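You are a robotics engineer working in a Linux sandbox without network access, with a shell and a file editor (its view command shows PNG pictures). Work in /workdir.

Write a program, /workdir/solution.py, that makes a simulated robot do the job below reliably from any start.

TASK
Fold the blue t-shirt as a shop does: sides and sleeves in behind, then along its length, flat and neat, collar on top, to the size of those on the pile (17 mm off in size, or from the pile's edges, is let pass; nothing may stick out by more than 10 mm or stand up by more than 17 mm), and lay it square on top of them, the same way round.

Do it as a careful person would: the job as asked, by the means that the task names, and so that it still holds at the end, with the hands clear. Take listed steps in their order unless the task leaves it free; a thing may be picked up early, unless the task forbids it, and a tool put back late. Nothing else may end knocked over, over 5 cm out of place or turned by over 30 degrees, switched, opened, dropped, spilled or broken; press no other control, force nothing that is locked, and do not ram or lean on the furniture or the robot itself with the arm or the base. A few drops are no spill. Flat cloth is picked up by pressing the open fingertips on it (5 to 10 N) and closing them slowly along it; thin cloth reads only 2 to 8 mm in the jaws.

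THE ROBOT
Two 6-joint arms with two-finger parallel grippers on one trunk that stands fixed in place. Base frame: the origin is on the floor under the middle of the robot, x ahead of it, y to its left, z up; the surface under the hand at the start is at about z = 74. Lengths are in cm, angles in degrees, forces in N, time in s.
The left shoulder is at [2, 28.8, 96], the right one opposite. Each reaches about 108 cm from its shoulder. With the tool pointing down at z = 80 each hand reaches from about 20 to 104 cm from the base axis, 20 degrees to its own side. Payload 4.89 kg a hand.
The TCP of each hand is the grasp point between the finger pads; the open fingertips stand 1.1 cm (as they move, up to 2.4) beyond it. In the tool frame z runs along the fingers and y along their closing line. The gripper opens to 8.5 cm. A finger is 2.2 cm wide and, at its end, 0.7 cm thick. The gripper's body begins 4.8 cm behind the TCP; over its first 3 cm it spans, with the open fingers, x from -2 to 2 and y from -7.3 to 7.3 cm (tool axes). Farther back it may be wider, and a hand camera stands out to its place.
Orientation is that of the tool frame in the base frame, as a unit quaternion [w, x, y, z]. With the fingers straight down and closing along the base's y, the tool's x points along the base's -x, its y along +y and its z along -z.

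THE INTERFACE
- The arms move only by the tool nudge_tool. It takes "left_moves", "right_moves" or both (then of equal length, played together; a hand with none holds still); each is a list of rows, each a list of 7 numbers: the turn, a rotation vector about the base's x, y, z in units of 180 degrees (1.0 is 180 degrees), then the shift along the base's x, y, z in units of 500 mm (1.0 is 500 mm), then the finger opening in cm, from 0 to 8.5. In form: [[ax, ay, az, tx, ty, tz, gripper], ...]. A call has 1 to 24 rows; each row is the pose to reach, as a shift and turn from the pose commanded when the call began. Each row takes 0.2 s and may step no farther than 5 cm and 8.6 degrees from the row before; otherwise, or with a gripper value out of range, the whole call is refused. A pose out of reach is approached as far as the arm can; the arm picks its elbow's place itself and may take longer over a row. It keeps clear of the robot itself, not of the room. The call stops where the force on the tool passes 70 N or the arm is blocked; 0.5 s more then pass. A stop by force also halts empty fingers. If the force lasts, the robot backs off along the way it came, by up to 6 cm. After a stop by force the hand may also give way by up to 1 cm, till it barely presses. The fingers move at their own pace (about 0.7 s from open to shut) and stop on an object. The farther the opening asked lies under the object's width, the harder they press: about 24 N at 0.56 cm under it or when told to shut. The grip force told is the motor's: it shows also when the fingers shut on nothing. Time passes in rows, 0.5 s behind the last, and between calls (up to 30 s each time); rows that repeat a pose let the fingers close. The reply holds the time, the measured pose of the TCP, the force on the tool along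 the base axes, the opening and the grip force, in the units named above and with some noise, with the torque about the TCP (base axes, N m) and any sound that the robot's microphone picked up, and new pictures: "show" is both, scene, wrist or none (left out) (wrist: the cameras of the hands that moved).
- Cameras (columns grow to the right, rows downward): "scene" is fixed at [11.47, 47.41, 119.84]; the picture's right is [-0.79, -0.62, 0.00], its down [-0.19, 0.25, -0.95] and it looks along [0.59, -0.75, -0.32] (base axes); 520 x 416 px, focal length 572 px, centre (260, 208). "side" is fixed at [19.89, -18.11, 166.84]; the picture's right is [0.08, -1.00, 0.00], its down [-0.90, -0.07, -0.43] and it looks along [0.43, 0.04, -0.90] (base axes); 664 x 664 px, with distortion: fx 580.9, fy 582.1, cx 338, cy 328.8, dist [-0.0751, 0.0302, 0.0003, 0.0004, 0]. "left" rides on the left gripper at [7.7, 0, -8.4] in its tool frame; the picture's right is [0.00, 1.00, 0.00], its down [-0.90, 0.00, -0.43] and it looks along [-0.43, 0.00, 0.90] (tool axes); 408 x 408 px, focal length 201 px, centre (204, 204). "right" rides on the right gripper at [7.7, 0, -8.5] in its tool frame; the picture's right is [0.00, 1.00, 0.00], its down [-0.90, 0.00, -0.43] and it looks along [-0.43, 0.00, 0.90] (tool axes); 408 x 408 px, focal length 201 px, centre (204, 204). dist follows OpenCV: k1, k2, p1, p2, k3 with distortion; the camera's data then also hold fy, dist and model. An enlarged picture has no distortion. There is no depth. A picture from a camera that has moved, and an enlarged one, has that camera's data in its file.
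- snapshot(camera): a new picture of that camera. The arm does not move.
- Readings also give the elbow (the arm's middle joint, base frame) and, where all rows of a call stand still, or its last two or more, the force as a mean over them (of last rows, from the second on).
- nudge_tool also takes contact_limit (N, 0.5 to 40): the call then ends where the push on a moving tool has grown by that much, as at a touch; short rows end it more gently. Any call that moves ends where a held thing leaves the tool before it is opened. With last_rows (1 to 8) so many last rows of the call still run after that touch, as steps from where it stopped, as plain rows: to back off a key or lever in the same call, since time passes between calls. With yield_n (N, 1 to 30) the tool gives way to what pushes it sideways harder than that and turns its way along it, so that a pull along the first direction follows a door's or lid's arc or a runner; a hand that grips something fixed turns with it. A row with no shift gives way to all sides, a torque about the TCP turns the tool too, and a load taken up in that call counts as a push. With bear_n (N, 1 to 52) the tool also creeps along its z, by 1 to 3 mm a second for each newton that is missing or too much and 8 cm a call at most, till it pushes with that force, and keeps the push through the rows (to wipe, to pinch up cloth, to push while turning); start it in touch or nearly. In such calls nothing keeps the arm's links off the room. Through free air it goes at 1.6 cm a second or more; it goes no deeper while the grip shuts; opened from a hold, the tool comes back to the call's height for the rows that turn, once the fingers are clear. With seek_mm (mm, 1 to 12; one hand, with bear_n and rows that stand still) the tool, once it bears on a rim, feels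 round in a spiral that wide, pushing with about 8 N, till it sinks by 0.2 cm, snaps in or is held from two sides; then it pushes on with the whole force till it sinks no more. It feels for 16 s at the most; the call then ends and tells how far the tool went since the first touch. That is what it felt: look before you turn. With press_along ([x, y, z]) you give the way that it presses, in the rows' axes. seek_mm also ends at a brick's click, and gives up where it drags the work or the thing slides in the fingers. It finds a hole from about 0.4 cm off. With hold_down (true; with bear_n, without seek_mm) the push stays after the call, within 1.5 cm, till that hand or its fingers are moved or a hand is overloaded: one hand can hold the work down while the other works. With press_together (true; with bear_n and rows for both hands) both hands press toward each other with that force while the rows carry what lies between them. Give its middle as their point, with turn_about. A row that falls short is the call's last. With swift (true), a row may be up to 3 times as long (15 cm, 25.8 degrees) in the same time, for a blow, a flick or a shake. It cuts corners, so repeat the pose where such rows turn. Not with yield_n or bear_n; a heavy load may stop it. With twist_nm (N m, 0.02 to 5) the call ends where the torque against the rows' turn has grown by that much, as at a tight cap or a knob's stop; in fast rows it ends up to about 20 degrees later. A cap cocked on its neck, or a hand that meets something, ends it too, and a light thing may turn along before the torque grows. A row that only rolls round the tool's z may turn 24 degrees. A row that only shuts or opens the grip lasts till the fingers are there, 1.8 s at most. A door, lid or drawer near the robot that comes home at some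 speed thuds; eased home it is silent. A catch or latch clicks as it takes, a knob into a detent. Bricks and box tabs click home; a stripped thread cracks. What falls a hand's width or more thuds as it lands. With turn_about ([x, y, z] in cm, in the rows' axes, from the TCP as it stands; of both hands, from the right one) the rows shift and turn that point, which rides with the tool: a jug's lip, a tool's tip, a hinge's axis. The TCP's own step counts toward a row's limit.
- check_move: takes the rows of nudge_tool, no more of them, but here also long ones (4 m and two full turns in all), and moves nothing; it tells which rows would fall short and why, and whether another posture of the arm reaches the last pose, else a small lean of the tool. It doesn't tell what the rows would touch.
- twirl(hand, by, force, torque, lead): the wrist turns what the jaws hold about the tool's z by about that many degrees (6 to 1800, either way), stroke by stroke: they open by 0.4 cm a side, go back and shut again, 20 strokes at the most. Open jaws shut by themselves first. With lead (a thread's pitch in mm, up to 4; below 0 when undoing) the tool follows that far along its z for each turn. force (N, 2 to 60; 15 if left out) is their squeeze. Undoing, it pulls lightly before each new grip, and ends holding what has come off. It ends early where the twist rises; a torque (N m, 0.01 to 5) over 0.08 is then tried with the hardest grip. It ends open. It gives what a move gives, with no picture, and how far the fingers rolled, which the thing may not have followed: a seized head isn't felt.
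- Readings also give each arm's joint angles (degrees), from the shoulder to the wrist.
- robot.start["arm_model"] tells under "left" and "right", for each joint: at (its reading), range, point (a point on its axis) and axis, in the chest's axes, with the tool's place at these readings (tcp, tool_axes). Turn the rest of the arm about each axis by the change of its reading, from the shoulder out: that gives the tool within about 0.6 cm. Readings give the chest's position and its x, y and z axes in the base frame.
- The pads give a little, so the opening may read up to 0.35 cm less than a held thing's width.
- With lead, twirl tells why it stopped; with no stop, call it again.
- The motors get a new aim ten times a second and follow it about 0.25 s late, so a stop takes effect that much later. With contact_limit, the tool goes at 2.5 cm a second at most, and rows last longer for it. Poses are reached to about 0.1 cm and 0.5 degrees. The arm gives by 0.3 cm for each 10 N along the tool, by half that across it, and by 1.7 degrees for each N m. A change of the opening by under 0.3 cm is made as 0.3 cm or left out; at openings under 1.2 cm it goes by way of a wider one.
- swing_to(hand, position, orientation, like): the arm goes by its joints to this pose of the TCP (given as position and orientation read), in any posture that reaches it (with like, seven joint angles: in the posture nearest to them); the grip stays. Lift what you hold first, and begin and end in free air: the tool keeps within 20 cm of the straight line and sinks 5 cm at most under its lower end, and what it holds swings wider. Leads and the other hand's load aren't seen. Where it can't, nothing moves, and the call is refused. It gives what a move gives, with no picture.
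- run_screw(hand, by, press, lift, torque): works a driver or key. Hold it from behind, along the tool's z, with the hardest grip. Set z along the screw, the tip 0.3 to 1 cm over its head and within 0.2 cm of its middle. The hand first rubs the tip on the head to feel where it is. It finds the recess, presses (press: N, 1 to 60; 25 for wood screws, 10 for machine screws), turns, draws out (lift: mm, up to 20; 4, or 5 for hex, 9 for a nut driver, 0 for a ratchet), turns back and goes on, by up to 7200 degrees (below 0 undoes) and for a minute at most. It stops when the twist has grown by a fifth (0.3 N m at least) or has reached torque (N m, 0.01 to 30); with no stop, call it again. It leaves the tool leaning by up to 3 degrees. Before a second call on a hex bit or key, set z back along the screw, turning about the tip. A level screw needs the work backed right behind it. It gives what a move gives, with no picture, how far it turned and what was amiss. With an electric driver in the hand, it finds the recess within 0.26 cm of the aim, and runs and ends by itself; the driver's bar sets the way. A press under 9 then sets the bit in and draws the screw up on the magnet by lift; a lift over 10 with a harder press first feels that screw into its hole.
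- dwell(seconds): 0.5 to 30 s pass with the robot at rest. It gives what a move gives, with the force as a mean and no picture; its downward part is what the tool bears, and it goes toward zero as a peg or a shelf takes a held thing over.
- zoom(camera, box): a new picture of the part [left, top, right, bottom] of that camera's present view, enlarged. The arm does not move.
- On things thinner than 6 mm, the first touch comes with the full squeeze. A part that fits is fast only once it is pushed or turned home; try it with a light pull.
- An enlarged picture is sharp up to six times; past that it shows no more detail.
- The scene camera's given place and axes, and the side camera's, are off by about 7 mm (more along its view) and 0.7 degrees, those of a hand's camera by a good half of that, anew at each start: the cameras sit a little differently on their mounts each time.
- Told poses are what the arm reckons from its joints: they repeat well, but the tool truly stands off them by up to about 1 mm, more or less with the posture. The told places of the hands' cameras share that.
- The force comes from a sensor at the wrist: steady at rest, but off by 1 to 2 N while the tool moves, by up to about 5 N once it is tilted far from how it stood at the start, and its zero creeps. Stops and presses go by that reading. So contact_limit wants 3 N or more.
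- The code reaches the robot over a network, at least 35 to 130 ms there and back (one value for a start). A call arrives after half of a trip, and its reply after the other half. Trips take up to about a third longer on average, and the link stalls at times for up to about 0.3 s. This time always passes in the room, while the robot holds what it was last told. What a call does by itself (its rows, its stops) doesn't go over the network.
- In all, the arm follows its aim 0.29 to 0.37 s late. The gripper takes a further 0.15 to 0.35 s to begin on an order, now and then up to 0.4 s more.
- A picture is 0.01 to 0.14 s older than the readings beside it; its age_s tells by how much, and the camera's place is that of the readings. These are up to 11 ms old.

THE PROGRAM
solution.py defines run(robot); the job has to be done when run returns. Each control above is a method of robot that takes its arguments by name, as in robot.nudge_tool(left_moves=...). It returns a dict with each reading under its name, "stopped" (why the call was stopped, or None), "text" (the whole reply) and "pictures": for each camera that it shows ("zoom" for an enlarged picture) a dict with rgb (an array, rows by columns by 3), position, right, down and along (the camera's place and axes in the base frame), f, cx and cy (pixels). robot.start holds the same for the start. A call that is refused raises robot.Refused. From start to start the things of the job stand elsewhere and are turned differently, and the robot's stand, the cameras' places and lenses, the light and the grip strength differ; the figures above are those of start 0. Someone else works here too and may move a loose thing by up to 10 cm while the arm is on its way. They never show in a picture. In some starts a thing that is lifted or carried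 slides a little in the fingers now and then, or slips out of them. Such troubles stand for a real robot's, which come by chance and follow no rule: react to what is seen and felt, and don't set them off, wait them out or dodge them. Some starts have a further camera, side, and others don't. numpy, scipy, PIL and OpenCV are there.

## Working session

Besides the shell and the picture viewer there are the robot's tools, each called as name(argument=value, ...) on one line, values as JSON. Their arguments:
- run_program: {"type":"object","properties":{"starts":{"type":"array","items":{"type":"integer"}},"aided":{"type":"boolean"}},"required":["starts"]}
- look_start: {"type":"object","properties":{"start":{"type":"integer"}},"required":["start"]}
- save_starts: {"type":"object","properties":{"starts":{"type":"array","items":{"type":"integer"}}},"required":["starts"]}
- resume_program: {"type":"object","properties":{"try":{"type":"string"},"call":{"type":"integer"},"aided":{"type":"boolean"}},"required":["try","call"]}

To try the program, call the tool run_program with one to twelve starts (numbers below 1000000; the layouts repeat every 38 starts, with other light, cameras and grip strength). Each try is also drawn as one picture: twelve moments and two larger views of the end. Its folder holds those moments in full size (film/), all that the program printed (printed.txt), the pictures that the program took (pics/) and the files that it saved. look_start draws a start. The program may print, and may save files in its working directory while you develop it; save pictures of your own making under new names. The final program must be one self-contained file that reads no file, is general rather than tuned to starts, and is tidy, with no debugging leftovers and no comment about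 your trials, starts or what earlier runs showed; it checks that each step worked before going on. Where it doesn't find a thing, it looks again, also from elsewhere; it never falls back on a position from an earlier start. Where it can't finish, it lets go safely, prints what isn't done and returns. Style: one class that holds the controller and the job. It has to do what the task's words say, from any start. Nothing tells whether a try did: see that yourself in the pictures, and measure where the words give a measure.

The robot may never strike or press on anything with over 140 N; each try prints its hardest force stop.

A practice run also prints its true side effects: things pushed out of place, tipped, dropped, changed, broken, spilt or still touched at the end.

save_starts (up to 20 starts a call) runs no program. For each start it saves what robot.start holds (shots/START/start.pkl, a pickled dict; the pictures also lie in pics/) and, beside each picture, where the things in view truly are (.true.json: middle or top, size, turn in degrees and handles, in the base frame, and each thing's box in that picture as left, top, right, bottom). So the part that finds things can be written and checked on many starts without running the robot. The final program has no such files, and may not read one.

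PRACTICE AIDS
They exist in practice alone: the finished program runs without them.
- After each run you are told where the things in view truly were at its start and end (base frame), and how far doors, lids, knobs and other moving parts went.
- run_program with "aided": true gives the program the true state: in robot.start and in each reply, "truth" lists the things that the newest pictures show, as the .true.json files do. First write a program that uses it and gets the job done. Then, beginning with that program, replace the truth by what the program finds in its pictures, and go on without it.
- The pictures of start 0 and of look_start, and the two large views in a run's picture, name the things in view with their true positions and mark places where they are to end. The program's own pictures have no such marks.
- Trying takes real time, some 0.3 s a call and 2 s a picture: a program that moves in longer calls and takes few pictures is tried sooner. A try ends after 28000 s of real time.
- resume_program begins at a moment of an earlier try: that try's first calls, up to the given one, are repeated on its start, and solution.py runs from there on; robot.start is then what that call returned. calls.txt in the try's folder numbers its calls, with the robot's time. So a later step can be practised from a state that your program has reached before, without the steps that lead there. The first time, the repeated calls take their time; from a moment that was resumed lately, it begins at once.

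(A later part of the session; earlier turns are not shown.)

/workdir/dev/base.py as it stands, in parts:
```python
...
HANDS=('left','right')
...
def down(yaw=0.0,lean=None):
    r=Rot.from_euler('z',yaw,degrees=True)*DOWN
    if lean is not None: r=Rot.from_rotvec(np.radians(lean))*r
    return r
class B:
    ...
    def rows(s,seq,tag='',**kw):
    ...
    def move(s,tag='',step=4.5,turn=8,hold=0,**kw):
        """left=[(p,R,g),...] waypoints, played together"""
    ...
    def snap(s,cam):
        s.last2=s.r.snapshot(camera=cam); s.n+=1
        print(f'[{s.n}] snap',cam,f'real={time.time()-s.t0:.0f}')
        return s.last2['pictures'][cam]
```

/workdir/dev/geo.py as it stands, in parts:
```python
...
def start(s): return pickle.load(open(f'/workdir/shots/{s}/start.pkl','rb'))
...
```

```bash
cd /workdir; ls -R runs/003_start0; cat runs/003_start0/calls.txt; grep -v '^\(left\|right\|chest\)' runs/003_start0/printed.txt | head -50
```

```text
runs/003_start0:
calls.txt
film
film.png
pics
printed.txt
solution.py

runs/003_start0/film:
00_0s.png
01_0s.png
02_3s.png
03_3s.png
04_10s.png
05_10s.png
06_12s.png
07_12s.png
08_14s.png
09_14s.png
10_14s.png
11_14s.png

runs/003_start0/pics:
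000_left.json
000_left.png
000_right.json
000_right.png
000_scene.json
000_scene.png
000_side.json
000_side.png
001_left.json
001_left.png
001_right.json
001_right.png
001_scene.json
001_scene.png
002_left.json
002_left.png
003_left.json
003_left.png
005_left.json
005_left.png
005_scene.json
005_scene.png
006_left.json
006_left.png
006_right.json
006_right.png
006_scene.json
006_scene.png
007_side.json
007_side.png
1 3.1 s nudge_tool
2 5.6 s nudge_tool
3 10.1 s nudge_tool
4 12.0 s nudge_tool
5 14.2 s nudge_tool
6 14.3 s snapshot
[{'name': 'blue t-shirt', 'centre': [57.9, -10.0, 76.6], 'corners': [[47.0, -5.7, 74.5], [51.1, -17.5, 77.1], [67.2, -19.8, 74.7], [62.0, 0.7, 74.8]], 'top_z': 81.3, 'own_corners': [[59.6, -10.8, 74.1], [56.6, -4.8, 74.1], [54.7, -1.1, 74.5], [64.0, -17.8, 74.1]], 'lies_open': 0.24, 'neck': [58.6, 1.5, 74.1]}, {'name': 'folded yellow t-shirt', 'centre': [52.7, -51.0, 77.1], 'size': [18.9, 22.9, 2.1], 'yaw': -62.0, 'tilt': 0, 'foot_top_z': [76.1, 78.2]}, {'name': 'folded grey t-shirt', 'centre': [53.4, -50.6, 75.0], 'size': [18.9, 22.9, 2.1], 'yaw': -64.0, 'tilt': 0, 'foot_top_z': [73.8, 76.2]}, {'name': 'worn drive wheel', 'centre': [45.5, 25.0, 74.8], 'size': [1.9, 1.9, 1.6], 'yaw': -90.0, 'tilt': 0, 'foot_top_z': [74.0, 75.6]}, {'name': 'scrap tray', 'centre': [62.5, 29.0, 75.1], 'size': [10.0, 8.0, 2.2], 'yaw': -94.0, 'tilt': 0, 'foot_top_z': [74.0, 76.2]}, {'name': 'new drive wheel', 'centre': [49.5, 32.0, 74.8], 'size': [1.9, 1.9, 1.6], 'yaw': -90.0, 'tilt': 0, 'foot_top_z': [74.0, 75.6]}]
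[1] above t=3.1 real=5 stop=None | l [55.84, 0.73, 79.95] F[-1.0, -0.1, 0.2] w4.0 g0.1 | r [57.99, -46.06, 110.02] F[0.3, -0.1, -0.7] w8.51 g0.1
       {'centre': [57.9, -10.0, 76.6], 'corners': [[47.0, -5.7, 74.5], [51.1, -17.5, 77.1], [67.2, -19.8, 74.7], [62.0, 0.7, 74.8]], 'top_z': 81.3, 'own_corners': [[59.6, -10.8, 74.1], [56.6, -4.8, 74.1], [54.7, -1.1, 74.5], [64.0, -17.8, 74.1]], 'lies_open': 0.24, 'neck': [58.6, 1.5, 74.1]}
[2] touch t=5.6 real=17 stop=stopped in row 5 (left hand): the force on the tool changed by as much as was asked; the commanded pose now lies on the row's line, as far along as the tool got | l [55.84, 0.79, 76.51] F[-1.4, 0.3, 1.9] w4.03 g0.0 | r [57.99, -46.04, 110.03] F[0.5, 0.1, -0.3] w8.51 g0.0
       {'centre': [57.9, -10.0, 76.5], 'corners': [[47.0, -5.7, 74.5], [51.1, -17.4, 77.2], [67.3, -19.8, 74.7], [62.0, 0.7, 74.7]], 'top_z': 81.2, 'own_corners': [[59.6, -10.8, 74.1], [56.6, -4.8, 74.1], [54.7, -1.1, 74.5], [64.0, -17.8, 74.1]], 'lies_open': 0.24, 'neck': [58.9, 1.9, 74.1]}
time: 5.6
stopped in row 5 (left hand): the force on the tool changed by as much as was asked; the commanded pose now lies on the row's line, as far along as the tool got
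[3] pinch t=10.1 real=44 stop=None | l [55.9, 0.75, 76.65] F[-2.1, 0.8, 8.9] w0.43 g23.4 | r [57.97, -46.04, 110.04] F[0.4, 0.2, -0.1] w8.51 g0.1
       {'centre': [57.8, -9.9, 76.4], 'corners': [[46.9, -5.8, 74.6], [51.2, -17.4, 77.2], [67.9, -19.5, 74.4], [55.6, 4.1, 74.1]], 'top_z': 81.0, 'own_corners': [[59.6, -10.8, 74.1], [56.5, -4.9, 74.1], [54.7, -1.2, 74.6], [64.0, -17.8, 74.1]], 'lies_open': 0.23, 'neck': [57.4, 1.9, 74.1]}
time: 10.1
[4] lift t=12.0 real=57 stop=None | l [55.89, 0.1, 99.61] F[-0.7, 0.9, -1.3] w0.43 g24.0 | r [58.0, -46.04, 110.02] F[0.4, 0.5, -0.3] w8.51 g0.1
       {'centre': [56.3, -6.1, 83.4], 'corners': [[46.0, -6.3, 74.5], [59.7, -16.4, 75.3], [66.1, -3.4, 74.6], [55.4, 3.4, 97.8]], 'top_z': 100.0, 'own_corners': [[59.7, -10.1, 74.2], [55.1, -3.6, 74.1], [55.0, -0.7, 81.9], [61.9, -5.4, 74.9]], 'lies_open': 0.18, 'neck': [54.6, 2.1, 94.9]}
[5] lift t=14.2 real=71 stop=stopped in row 8 (right hand): the arm was blocked (forearm on something outside); the commanded pose is now the measured one | l [55.96, 0.12, 118.2] F[-0.5, 1.0, -0.1] w0.43 g24.3 | r [57.91, -45.74, 110.16] F[-0.6, 0.0, -2.1] w8.51 g0.0
       {'centre': [56.0, -3.3, 99.7], 'corners': [[49.2, -0.3, 100.8], [50.5, -10.6, 83.1], [64.8, -8.1, 90.6], [61.3, 2.2, 91.0]], 'top_z': 118.6, 'own_corners': [[60.0, -6.0, 78.2], [56.5, -2.9, 81.9], [54.2, 0.3, 100.6], [58.5, 0.2, 91.9]], 'lies_open': 0.11, 'neck': [54.2, 2.2, 114.1]}
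time: 14.2
the right forearm leant on something, up to 35 N
stops so far: 1
stopped in row 8 (right hand): the arm was blocked (forearm on something outside); the commanded pose is now the measured one
[6] snap side real=73
```

View /workdir/runs/003_start0/film.png

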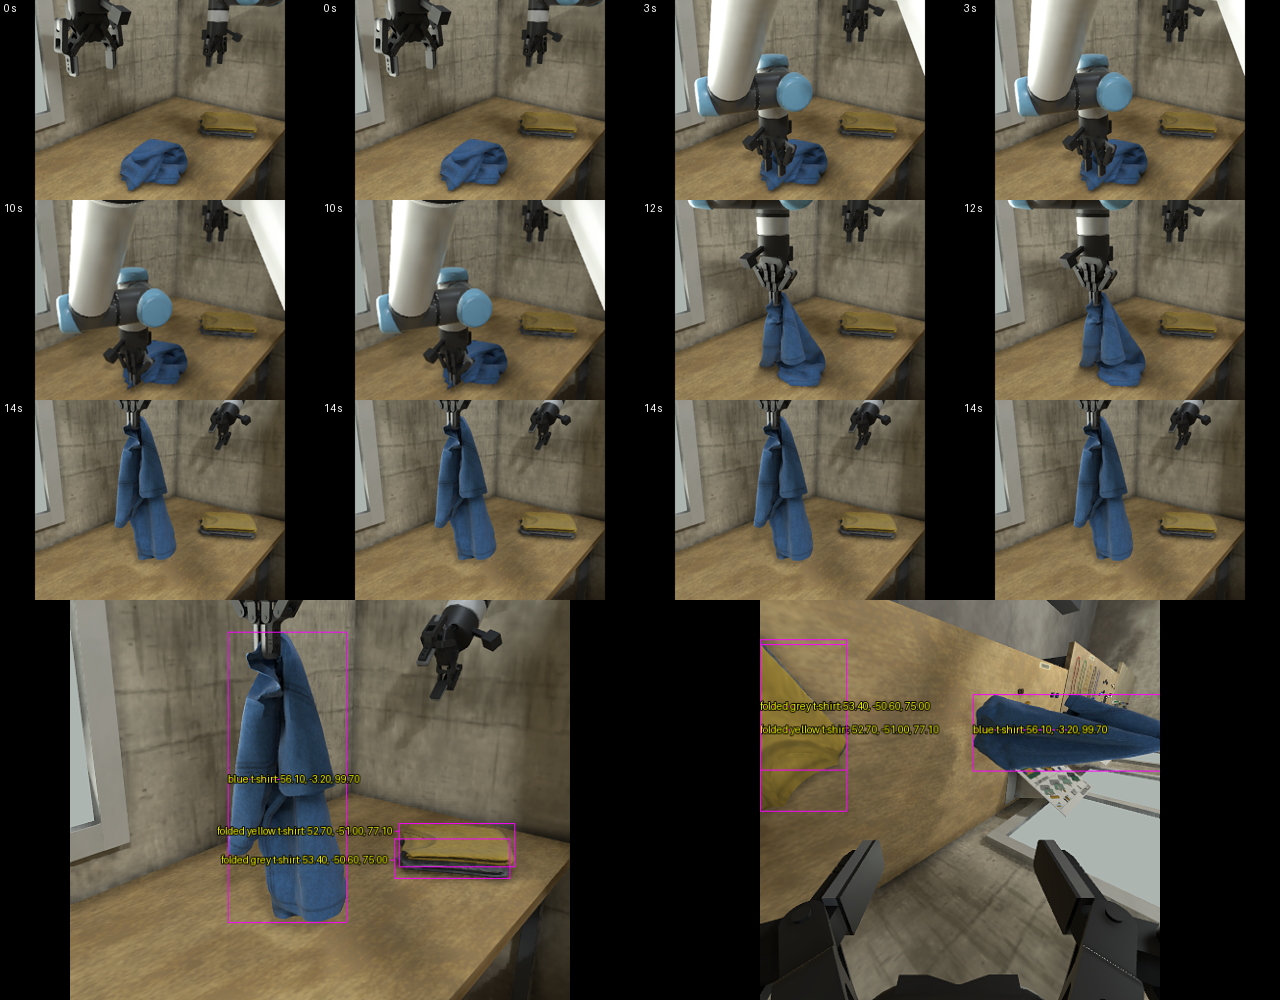

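```bash
cd /workdir; cat > dev/mont.py <<'E'
import sys,cv2,numpy as np,glob,os
# usage: mont.py out cols size files...
out,cols,size=sys.argv[1],int(sys.argv[2]),int(sys.argv[3]); fs=sys.argv[4:]
ims=[]
for f in fs:
    a=cv2.imread(f); k=size/max(a.shape[:2]); a=cv2.resize(a,None,fx=k,fy=k,interpolation=cv2.INTER_AREA if k<1 else cv2.INTER_CUBIC)
    cv2.putText(a,os.path.basename(f)[:-4],(4,16),0,0.55,(0,255,255),1,cv2.LINE_AA); ims.append(a)
H=max(a.shape[0] for a in ims); W=max(a.shape[1] for a in ims)
ims=[np.pad(a,((0,H-a.shape[0]),(0,W-a.shape[1]),(0,0))) for a in ims]
while len(ims)%cols: ims.append(np.zeros_like(ims[0]))
cv2.imwrite(out,np.vstack([np.hstack(ims[i:i+cols]) for i in range(0,len(ims),cols)]))
E
cd runs/003_start0/pics; python3 ../../../dev/mont.py /workdir/out/a.png 3 560 001_left.png 002_left.png 003_left.png 005_left.png 006_scene.png 007_side.png
```

```text
(no output)
```

View /workdir/out/a.png

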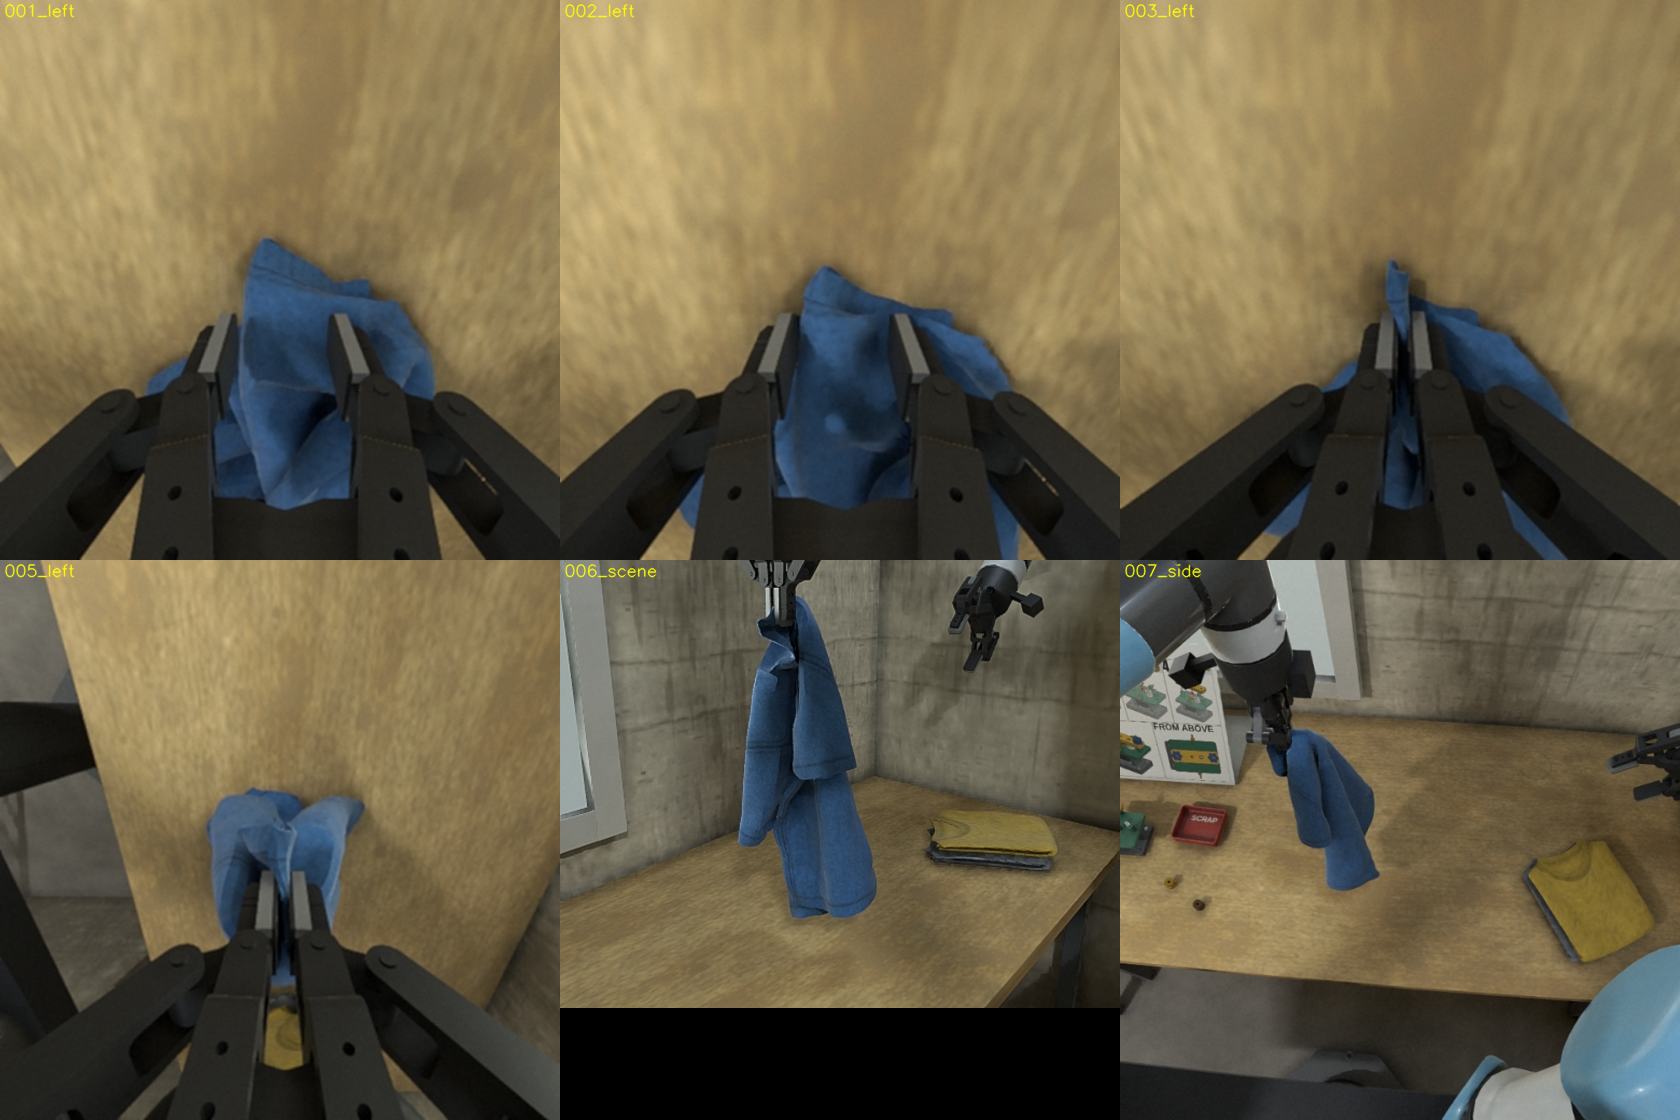

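```bash
cd /workdir; cat > dev/e2.py <<'E'
def run(robot):
    b=B(robot)
    T={t['name']:t for t in robot.start['truth']}
    t=T['blue t-shirt']; c=np.array(t['centre']); n=np.array(t['neck'])-c; a=np.arctan2(n[1],n[0])
    U=np.array([np.cos(a),np.sin(a),0]); V=np.array([-np.sin(a),np.cos(a),0]); ad=np.degrees(a)
    def H(u,v,z): p=c+u*U+v*V; p[2]=z; return p
    var=0 if abs(c[0]-57.9)<.3 else 1 if abs(c[0]-58.3)<.3 else 2
    print('variant',var,ad)
    Bp=[(-7,-8.3),(-2.5,-8.3),(-7,-8.3)][var]
    b.move('above',left=(H(11.3,2.8,80),down(ad-180),4.0),right=(H(*Bp,80),down(ad),4.0),show='wrist')
    b.move('down',left=(H(11.3,2.8,76.6),None,None),right=(H(*Bp,76.6),None,None),step=2)
    b.rows({h:[(b.pos[h],b.rot[h],g) for g in [4,3.5,3,2.5,2,1.5,1,0.5,0,0,0]] for h in HANDS},'pinch',bear_n=7,show='wrist')
    d=[24,19.5,24][var]
    xm=c[0]+ (12 if var<2 else -12); ym=c[1]+4
    pl,pr=b.pos['left'].copy(),b.pos['right'].copy()
    b.move('lift',left=[(pl+[0,0,10],None,None),((xm,ym+d/2,122),down(-90),None)],right=[(pr+[0,0,10],None,None),((xm,ym-d/2,122),down(90),None)],show='scene')
    b.snap('side')
    s=-1 if var<2 else 1
    W=lambda y:[((xm+s*6,y,106),None,None),((xm+s*24,y,84),None,None),((xm+s*33,y,78),None,None)]
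    b.move('lay',left=W(ym+d/2),right=W(ym-d/2),step=4)
    b.move('open',left=(None,None,4),right=(None,None,4),hold=2)
    b.move('up',left=(b.pos['left']+[0,12,25],None,None),right=(b.pos['right']+[0,-12,25],None,None),show='both')
    b.snap('side')
    if var==0:
      for yl,yr in [(-90,90),(0,0),(-45,45),(90,-90)]:
        for dd in (20,16,13,10,7):
            args={}
            for h,y,yy in (('left',dd/2,yl),('right',-dd/2,yr)):
                args[h+'_moves']=[[*((down(yy)*b.rot[h].inv()).as_rotvec()/np.pi).tolist(),*((np.array([55,y,90])-b.pos[h])/50).tolist(),3.0]]
            try: print(yl,yr,dd,robot.check_move(**args)['text'])
            except Exception as e: print('EXC',e)
E
cat dev/base.py dev/e2.py > solution.py
```

```text
(no output)
```

run_program(starts=[0,1,13], aided=true)

```text
start 0: the program ran to its end; ended at 28 s after 29 calls; force stops 0; side effects: none; picture: runs/004_start0/film.png
truly, at the start (base frame, cm): blue t-shirt middle [57.9, -10.0, 76.6], its own corners (two of the hem, then the upper outer ends) [[59.6, -10.8, 74.1], [56.6, -4.8, 74.1], [54.7, -1.1, 74.5], [64.0, -17.8, 74.1]], the middle of its top edge [58.6, 1.5, 74.1], 24% lying open; folded yellow t-shirt middle [52.7, -51.0, 77.1], turned -62.0 degrees; folded grey t-shirt middle [53.4, -50.6, 75.0], turned -64.0 degrees; worn drive wheel middle [45.5, 25.0, 74.8], turned -90.0 degrees; scrap tray middle [62.5, 29.0, 75.1], turned -94.0 degrees; new drive wheel middle [49.5, 32.0, 74.8], turned -90.0 degrees
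truly, at the end (base frame, cm): blue t-shirt middle [47.2, -4.5, 75.1], its own corners (two of the hem, then the upper outer ends) [[63.2, -21.8, 74.2], [65.9, 4.1, 74.2], [48.2, 9.2, 75.0], [38.0, -19.3, 74.8]], the middle of its top edge [40.1, 4.6, 75.8], 58% lying open; worn drive wheel middle [45.5, 25.0, 74.8], turned -90.0 degrees; new drive wheel middle [49.5, 32.0, 74.8], turned -90.0 degrees; folded yellow t-shirt middle [52.7, -51.0, 77.1], turned -62.0 degrees; folded grey t-shirt middle [53.4, -50.6, 75.0], turned -64.0 degrees; scrap tray middle [62.5, 29.0, 75.1], turned -94.0 degrees
ntre': [47.3, -4.6, 75.2], 'corners': [[36.8, 8.6, 75.1], [36.1, -21.2, 76.4], [63.8, -21.4, 75.0], [67.6, 3.2, 74.8]], 'top_z': 78.0, 'own_corners': [[63.2, -21.8, 74.2], [65.9, 4.1, 74.2], [48.1, 9.2, 75.4], [37.0, -18.7, 74.9]], 'lies_open': 0.55, 'neck': [39.0, 4.9, 75.4]}
[7] open t=23.3 real=194 stop=None | l [36.84, 6.08, 77.69] F[-0.6, 0.4, -1.1] w4.03 g0.1 | r [36.85, -18.05, 77.75] F[0.1, 0.4, -0.1] w4.0 g0.1
       {'centre': [47.3, -4.5, 75.1], 'corners': [[35.2, -20.7, 74.8], [63.8, -21.4, 75.0], [67.6, 3.2, 74.8], [37.0, 7.8, 75.3]], 'top_z': 78.0, 'own_corners': [[63.2, -21.8, 74.2], [65.9, 4.1, 74.2], [48.3, 9.2, 75.1], [38.2, -19.2, 74.8]], 'lies_open': 0.56, 'neck': [40.3, 4.7, 75.4]}
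[8] up t=25.4 real=205 stop=None | l [36.86, 18.05, 102.6] F[-0.7, 0.0, -0.4] w4.03 g0.0 | r [36.85, -30.04, 102.78] F[0.6, 0.2, 0.2] w4.0 g0.1
       {'centre': [47.2, -4.5, 75.1], 'corners': [[33.4, -20.1, 74.2], [63.8, -21.4, 75.0], [67.6, 3.2, 74.8], [37.4, 8.5, 74.5]], 'top_z': 78.2, 'own_corners': [[63.2, -21.8, 74.2], [65.9, 4.1, 74.2], [48.2, 9.2, 75.0], [38.0, -19.3, 74.8]], 'lies_open': 0.58, 'neck': [40.1, 4.6, 75.8]}
[9] snap side real=206
-90 90 20 every row is in reach
-90 90 16 every row is in reach
-90 90 13 every row is in reach
-90 90 10 every row is in reach
-90 90 7 right hand would fall short: row 1 (row 1: the arm would meet the other arm; short by 1.2 cm and 0.0 degrees; another posture of the arm reaches the last pose)
0 0 20 every row is in reach
0 0 16 every row is in reach
0 0 13 every row is in reach
0 0 10 every row is in reach
0 0 7 right hand would fall short: row 1 (row 1: the arm would meet the other arm; short by 0.9 cm and 2.0 degrees; another posture of the arm reaches the last pose)
-45 45 20 every row is in reach
-45 45 16 every row is in reach
-45 45 13 every row is in reach
-45 45 10 every row is in reach
-45 45 7 right hand would fall short: row 1 (row 1: the arm would meet the other arm; short by 1.1 cm and 1.0 degrees; another posture of the arm reaches the last pose)
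90 -90 20 every row is in reach
90 -90 16 every row is in reach
90 -90 13 every row is in reach
90 -90 10 every row is in reach
90 -90 7 left hand would fall short: row 1 (row 1: the arm would meet the other arm; short by 0.4 cm and 3.0 degrees; another posture of the arm reaches the last pose)
right hand would fall short: row 1 (row 1: the arm would meet the other arm; short by 1.1 cm and 6.0 degrees; another posture of the arm reaches the last pose)

start 1: the program ran to its end; ended at 26 s after 9 calls; force stops 0; side effects: none; picture: runs/004_start1/film.png
truly, at the start (base frame, cm): blue t-shirt middle [58.3, 5.5, 76.6], its own corners (two of the hem, then the upper outer ends) [[60.2, 5.4, 74.1], [55.2, 9.8, 74.1], [52.0, 12.6, 74.5], [66.8, 0.5, 74.1]], the middle of its top edge [54.7, 16.4, 74.1], 24% lying open; folded yellow t-shirt middle [45.3, -35.0, 77.1], turned -62.0 degrees; folded grey t-shirt middle [45.9, -34.6, 75.0], turned -65.0 degrees; scrap tray middle [52.5, 44.0, 75.1], turned -94.0 degrees; worn drive wheel middle [35.5, 40.0, 74.8], turned -90.0 degrees; new drive wheel middle [39.5, 47.0, 74.8], turned -90.0 degrees
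truly, at the end (base frame, cm): blue t-shirt middle [48.0, 9.6, 75.0], its own corners (two of the hem, then the upper outer ends) [[64.1, -6.9, 74.2], [64.9, 18.4, 74.2], [48.8, 20.3, 74.1], [40.9, -5.7, 75.9]], the middle of its top edge [40.7, 19.1, 76.6], 57% lying open; worn drive wheel middle [35.5, 40.0, 74.8], turned -90.0 degrees; new drive wheel middle [39.5, 47.0, 74.8], turned -90.0 degrees; scrap tray middle [52.5, 44.0, 75.1], turned -94.0 degrees; folded yellow t-shirt middle [45.3, -35.0, 77.1], turned -62.0 degrees; folded grey t-shirt middle [45.9, -34.6, 75.0], turned -65.0 degrees
eft_grasp_force: 26.0
left_joint angles: [15.6, 28.1, 0.0, 118.6, 147.1, 90.3, -55.8]
left_elbow: [25.11, 35.92, 133.51]
right_position: [66.93, 5.74, 76.79]
right_orientation: [0.0, 0.81, -0.586, -0.001]
right_contact_force: [-1.2, -0.7, 7.1]
right_mean force: [-1.36, -0.69, 7.02]
right_moment: [-0.03, 0.06, 0.01]
right_grip_width: 0.53
right_grasp_force: 4.0
right_joint angles: [28.1, 51.8, 0.0, 71.2, 122.9, 89.8, -80.2]
right_elbow: [35.08, -25.7, 122.3]
left joints allow a turn about the tool's z of: [110.0, -230.0]
right joints allow a turn about the tool's z of: [250.0, -90.0]
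chest position: [-0.02, 0.0, 95.98]
chest axes: [[1.0, 0.0, 0.0003], [0.0, 1.0, 0.0001], [-0.0003, -0.0001, 1.0]]
[4] lift t=17.3 real=141 stop=None | l [70.13, 19.3, 121.58] F[-0.3, 0.4, -0.8] w0.43 g26.3 | r [70.19, -0.2, 120.82] F[0.1, -0.1, 0.7] w0.31 g25.8
       {'centre': [69.2, 9.3, 106.9], 'corners': [[63.1, 18.5, 104.0], [69.7, -6.3, 89.8], [75.5, -2.8, 115.8], [70.2, 22.0, 119.6]], 'top_z': 122.0, 'own_corners': [[69.7, -6.3, 89.8], [68.2, 19.4, 84.8], [67.0, 20.9, 103.8], [72.6, -2.3, 114.6]], 'lies_open': 0.14, 'neck': [71.2, 18.5, 117.0]}
[5] snap side real=143
[6] lay t=21.4 real=175 stop=None | l [37.16, 19.29, 77.72] F[0.2, -0.2, 1.1] w0.43 g26.1 | r [37.2, -0.13, 76.97] F[1.5, 0.2, 4.0] w0.31 g25.7
       {'centre': [47.9, 9.3, 75.1], 'corners': [[37.2, 21.9, 75.2], [39.2, -7.2, 74.9], [65.0, -6.7, 74.7], [69.3, 15.5, 74.6]], 'top_z': 78.1, 'own_corners': [[64.1, -6.9, 74.2], [64.9, 18.4, 74.2], [48.5, 20.3, 74.1], [42.3, -3.7, 74.4]], 'lies_open': 0.54, 'neck': [39.9, 18.8, 76.0]}
[7] open t=23.5 real=191 stop=None | l [37.17, 19.28, 77.68] F[-0.2, -0.2, 0.3] w4.0 g0.0 | r [37.18, -0.14, 76.87] F[0.6, -0.2, 0.4] w4.03 g0.1
       {'centre': [48.3, 9.3, 75.1], 'corners': [[40.0, -7.3, 74.9], [65.0, -6.6, 74.7], [69.3, 15.5, 74.6], [37.2, 20.9, 75.6]], 'top_z': 77.8, 'own_corners': [[64.1, -6.9, 74.2], [64.9, 18.4, 74.2], [48.5, 20.2, 74.1], [43.4, -3.9, 74.7]], 'lies_open': 0.54, 'neck': [41.2, 18.6, 76.9]}
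[8] up t=25.6 real=203 stop=None | l [37.16, 31.28, 102.61] F[-0.3, 0.1, -0.3] w4.03 g0.2 | r [37.14, -12.15, 101.81] F[-0.3, -0.4, -0.5] w4.03 g0.0
       {'centre': [48.0, 9.6, 75.0], 'corners': [[37.0, 22.0, 75.7], [35.3, -6.7, 74.4], [65.0, -6.6, 74.7], [69.3, 15.5, 74.5]], 'top_z': 77.8, 'own_corners': [[64.1, -6.9, 74.2], [64.9, 18.4, 74.2], [48.8, 20.3, 74.1], [40.9, -5.7, 75.9]], 'lies_open': 0.57, 'neck': [40.7, 19.1, 76.6]}
[9] snap side real=205

start 13: the program ran to its end; ended at 25 s after 9 calls; force stops 0; side effects: none; picture: runs/004_start13/film.png
truly, at the start (base frame, cm): blue t-shirt middle [57.0, 1.3, 76.6], its own corners (two of the hem, then the upper outer ends) [[58.7, 0.6, 74.1], [55.5, 6.4, 74.1], [53.4, 10.1, 74.5], [63.4, -6.2, 74.1]], the middle of its top edge [57.3, 12.8, 74.1], 24% lying open; folded yellow t-shirt middle [67.6, -42.6, 77.1], turned -59.0 degrees; folded grey t-shirt middle [68.2, -42.1, 75.0], turned -62.0 degrees; worn drive wheel middle [45.5, 35.0, 74.8], turned -90.0 degrees; scrap tray middle [62.5, 39.0, 75.1], turned -94.0 degrees; new drive wheel middle [49.5, 42.0, 74.8], turned -90.0 degrees
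truly, at the end (base frame, cm): blue t-shirt middle [66.2, 6.5, 75.2], its own corners (two of the hem, then the upper outer ends) [[52.9, -11.2, 74.2], [50.9, 14.5, 74.2], [61.0, 19.9, 74.2], [77.6, -8.2, 74.1]], the middle of its top edge [76.3, 16.3, 74.2], 59% lying open; extruder leaflet middle [82.8, 55.0, 87.3], turned -90.0 degrees; scrap tray middle [62.5, 39.0, 75.1], turned -94.0 degrees; folded yellow t-shirt middle [67.6, -42.6, 77.1], turned -59.0 degrees; folded grey t-shirt middle [68.2, -42.1, 75.0], turned -62.0 degrees; new drive wheel middle [49.5, 42.0, 74.8], turned -90.0 degrees; worn drive wheel middle [45.5, 35.0, 74.8], turned -90.0 degrees
p_width: 0.48
left_grasp_force: 7.6
left_joint angles: [17.5, 30.9, 0.0, 112.9, 144.2, 90.0, -73.8]
left_elbow: [26.6, 34.8, 132.5]
right_position: [65.12, -5.88, 76.87]
right_orientation: [0.002, -0.698, 0.716, 0.001]
right_contact_force: [-0.9, -0.7, 6.9]
right_mean force: [-1.31, -0.4, 7.03]
right_moment: [-0.01, 0.03, 0.0]
right_grip_width: 0.4
right_grasp_force: 29.8
right_joint angles: [20.2, 42.6, 0.0, 89.4, 132.2, 89.8, -68.3]
right_elbow: [32.8, -31.4, 127.3]
left joints allow a turn about the tool's z of: [100.0, -250.0]
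right joints allow a turn about the tool's z of: [240.0, -100.0]
chest position: [-0.01, -0.01, 96.02]
chest axes: [[1.0, 0.0, 0.0003], [0.0, 1.0, 0.0], [-0.0003, 0.0, 1.0]]
[4] lift t=16.8 real=150 stop=None | l [44.89, 17.28, 121.6] F[0.4, 0.0, -1.0] w0.48 g7.6 | r [44.93, -6.78, 121.69] F[0.1, 0.3, -0.3] w0.4 g29.9
       {'centre': [43.8, 6.2, 107.2], 'corners': [[44.5, -11.5, 91.7], [45.3, -10.9, 91.3], [48.0, 17.1, 92.3], [39.0, 16.7, 102.3]], 'top_z': 121.8, 'own_corners': [[44.5, -11.5, 91.7], [46.7, 14.3, 84.1], [41.1, 17.6, 102.7], [45.0, -7.4, 118.8]], 'lies_open': 0.14, 'neck': [45.6, 16.3, 117.1]}
[5] snap side real=152
[6] lay t=20.8 real=185 stop=None | l [77.92, 17.3, 77.68] F[-0.2, 0.0, 0.1] w0.48 g7.2 | r [77.93, -6.71, 77.65] F[-0.3, 0.1, 0.0] w0.4 g29.9
       {'centre': [66.3, 6.5, 75.3], 'corners': [[48.6, 14.3, 74.3], [50.5, -9.6, 75.4], [79.1, -9.3, 76.4], [78.0, 19.8, 75.1]], 'top_z': 78.5, 'own_corners': [[52.9, -11.2, 74.2], [50.9, 14.5, 74.2], [61.0, 19.9, 74.3], [77.9, -7.3, 74.7]], 'lies_open': 0.57, 'neck': [76.5, 16.5, 74.2]}
[7] open t=22.7 real=196 stop=None | l [77.93, 17.29, 77.66] F[0.1, 0.5, 0.1] w4.0 g0.0 | r [77.97, -6.76, 77.64] F[-0.2, 0.4, 0.1] w4.0 g0.1
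       {'centre': [66.2, 6.5, 75.2], 'corners': [[48.6, 14.3, 74.3], [50.5, -9.5, 75.4], [80.5, -9.6, 75.3], [77.3, 19.7, 74.7]], 'top_z': 78.7, 'own_corners': [[52.9, -11.2, 74.2], [50.9, 14.5, 74.2], [61.0, 19.9, 74.2], [77.5, -8.2, 74.1]], 'lies_open': 0.59, 'neck': [76.3, 16.3, 74.2]}
[8] up t=24.8 real=206 stop=None | l [77.9, 29.29, 102.64] F[-0.4, -0.3, 0.2] w4.0 g0.0 | r [77.94, -18.75, 102.63] F[-0.1, 0.0, 0.0] w4.0 g0.0
       {'centre': [66.2, 6.5, 75.2], 'corners': [[48.6, 14.3, 74.3], [50.5, -9.5, 75.4], [80.8, -9.5, 75.0], [77.9, 20.5, 74.6]], 'top_z': 78.6, 'own_corners': [[52.9, -11.2, 74.2], [50.9, 14.5, 74.2], [61.0, 19.9, 74.2], [77.6, -8.2, 74.1]], 'lies_open': 0.59, 'neck': [76.3, 16.3, 74.2]}
[9] snap side real=207
```

```bash
cd /workdir; ls runs
```

```text
003_start0
004_start0
004_start1
004_start13
```

```bash
cd /workdir; ls runs/004_start0/pics | grep png; python3 dev/mont.py out/a.png 4 500 $(for s in 0 1 13; do ls runs/004_start$s/pics/*_scene.png | tail -2 | head -1;  ls runs/004_start$s/pics/*_side.png | tail -2; ls runs/004_start$s/pics/*_left.png | tail -1; done); grep '^\[' runs/004_start0/printed.txt
```

```text
000_left.png
000_right.png
000_scene.png
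000_side.png
001_left.png
001_right.png
003_left.png
003_right.png
005_scene.png
006_side.png
010_left.png
010_right.png
010_scene.png
011_side.png
[1] above t=3.3 real=7 stop=None | l [55.82, 1.43, 80.0] F[-0.6, -0.1, -0.5] w4.03 g0.1 | r [65.75, -17.49, 80.01] F[0.0, -0.2, 0.3] w4.03 g0.0
[2] down t=4.4 real=18 stop=None | l [55.76, 1.42, 76.65] F[-1.1, 0.4, -0.7] w4.03 g0.0 | r [65.74, -17.5, 76.69] F[-0.2, -0.2, 3.2] w4.03 g0.6
[3] pinch t=14.3 real=116 stop=None | l [55.85, 1.4, 76.68] F[0.7, 0.8, 5.3] w0.43 g23.6 | r [65.74, -17.47, 76.8] F[-1.2, 1.3, 7.2] w0.52 g4.4
[4] lift t=17.4 real=146 stop=None | l [69.8, 6.03, 121.6] F[-0.6, -0.1, -0.6] w0.43 g23.8 | r [69.86, -18.01, 121.76] F[0.4, 0.9, 0.1] w0.52 g4.4
[5] snap side real=148
[6] lay t=21.5 real=181 stop=None | l [36.85, 6.04, 77.67] F[0.2, -0.1, -0.6] w0.43 g23.7 | r [36.84, -18.05, 77.74] F[0.7, 0.8, 0.6] w0.52 g4.9
[7] open t=23.3 real=194 stop=None | l [36.84, 6.08, 77.69] F[-0.6, 0.4, -1.1] w4.03 g0.1 | r [36.85, -18.05, 77.75] F[0.1, 0.4, -0.1] w4.0 g0.1
[8] up t=25.4 real=205 stop=None | l [36.86, 18.05, 102.6] F[-0.7, 0.0, -0.4] w4.03 g0.0 | r [36.85, -30.04, 102.78] F[0.6, 0.2, 0.2] w4.0 g0.1
[9] snap side real=206
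```

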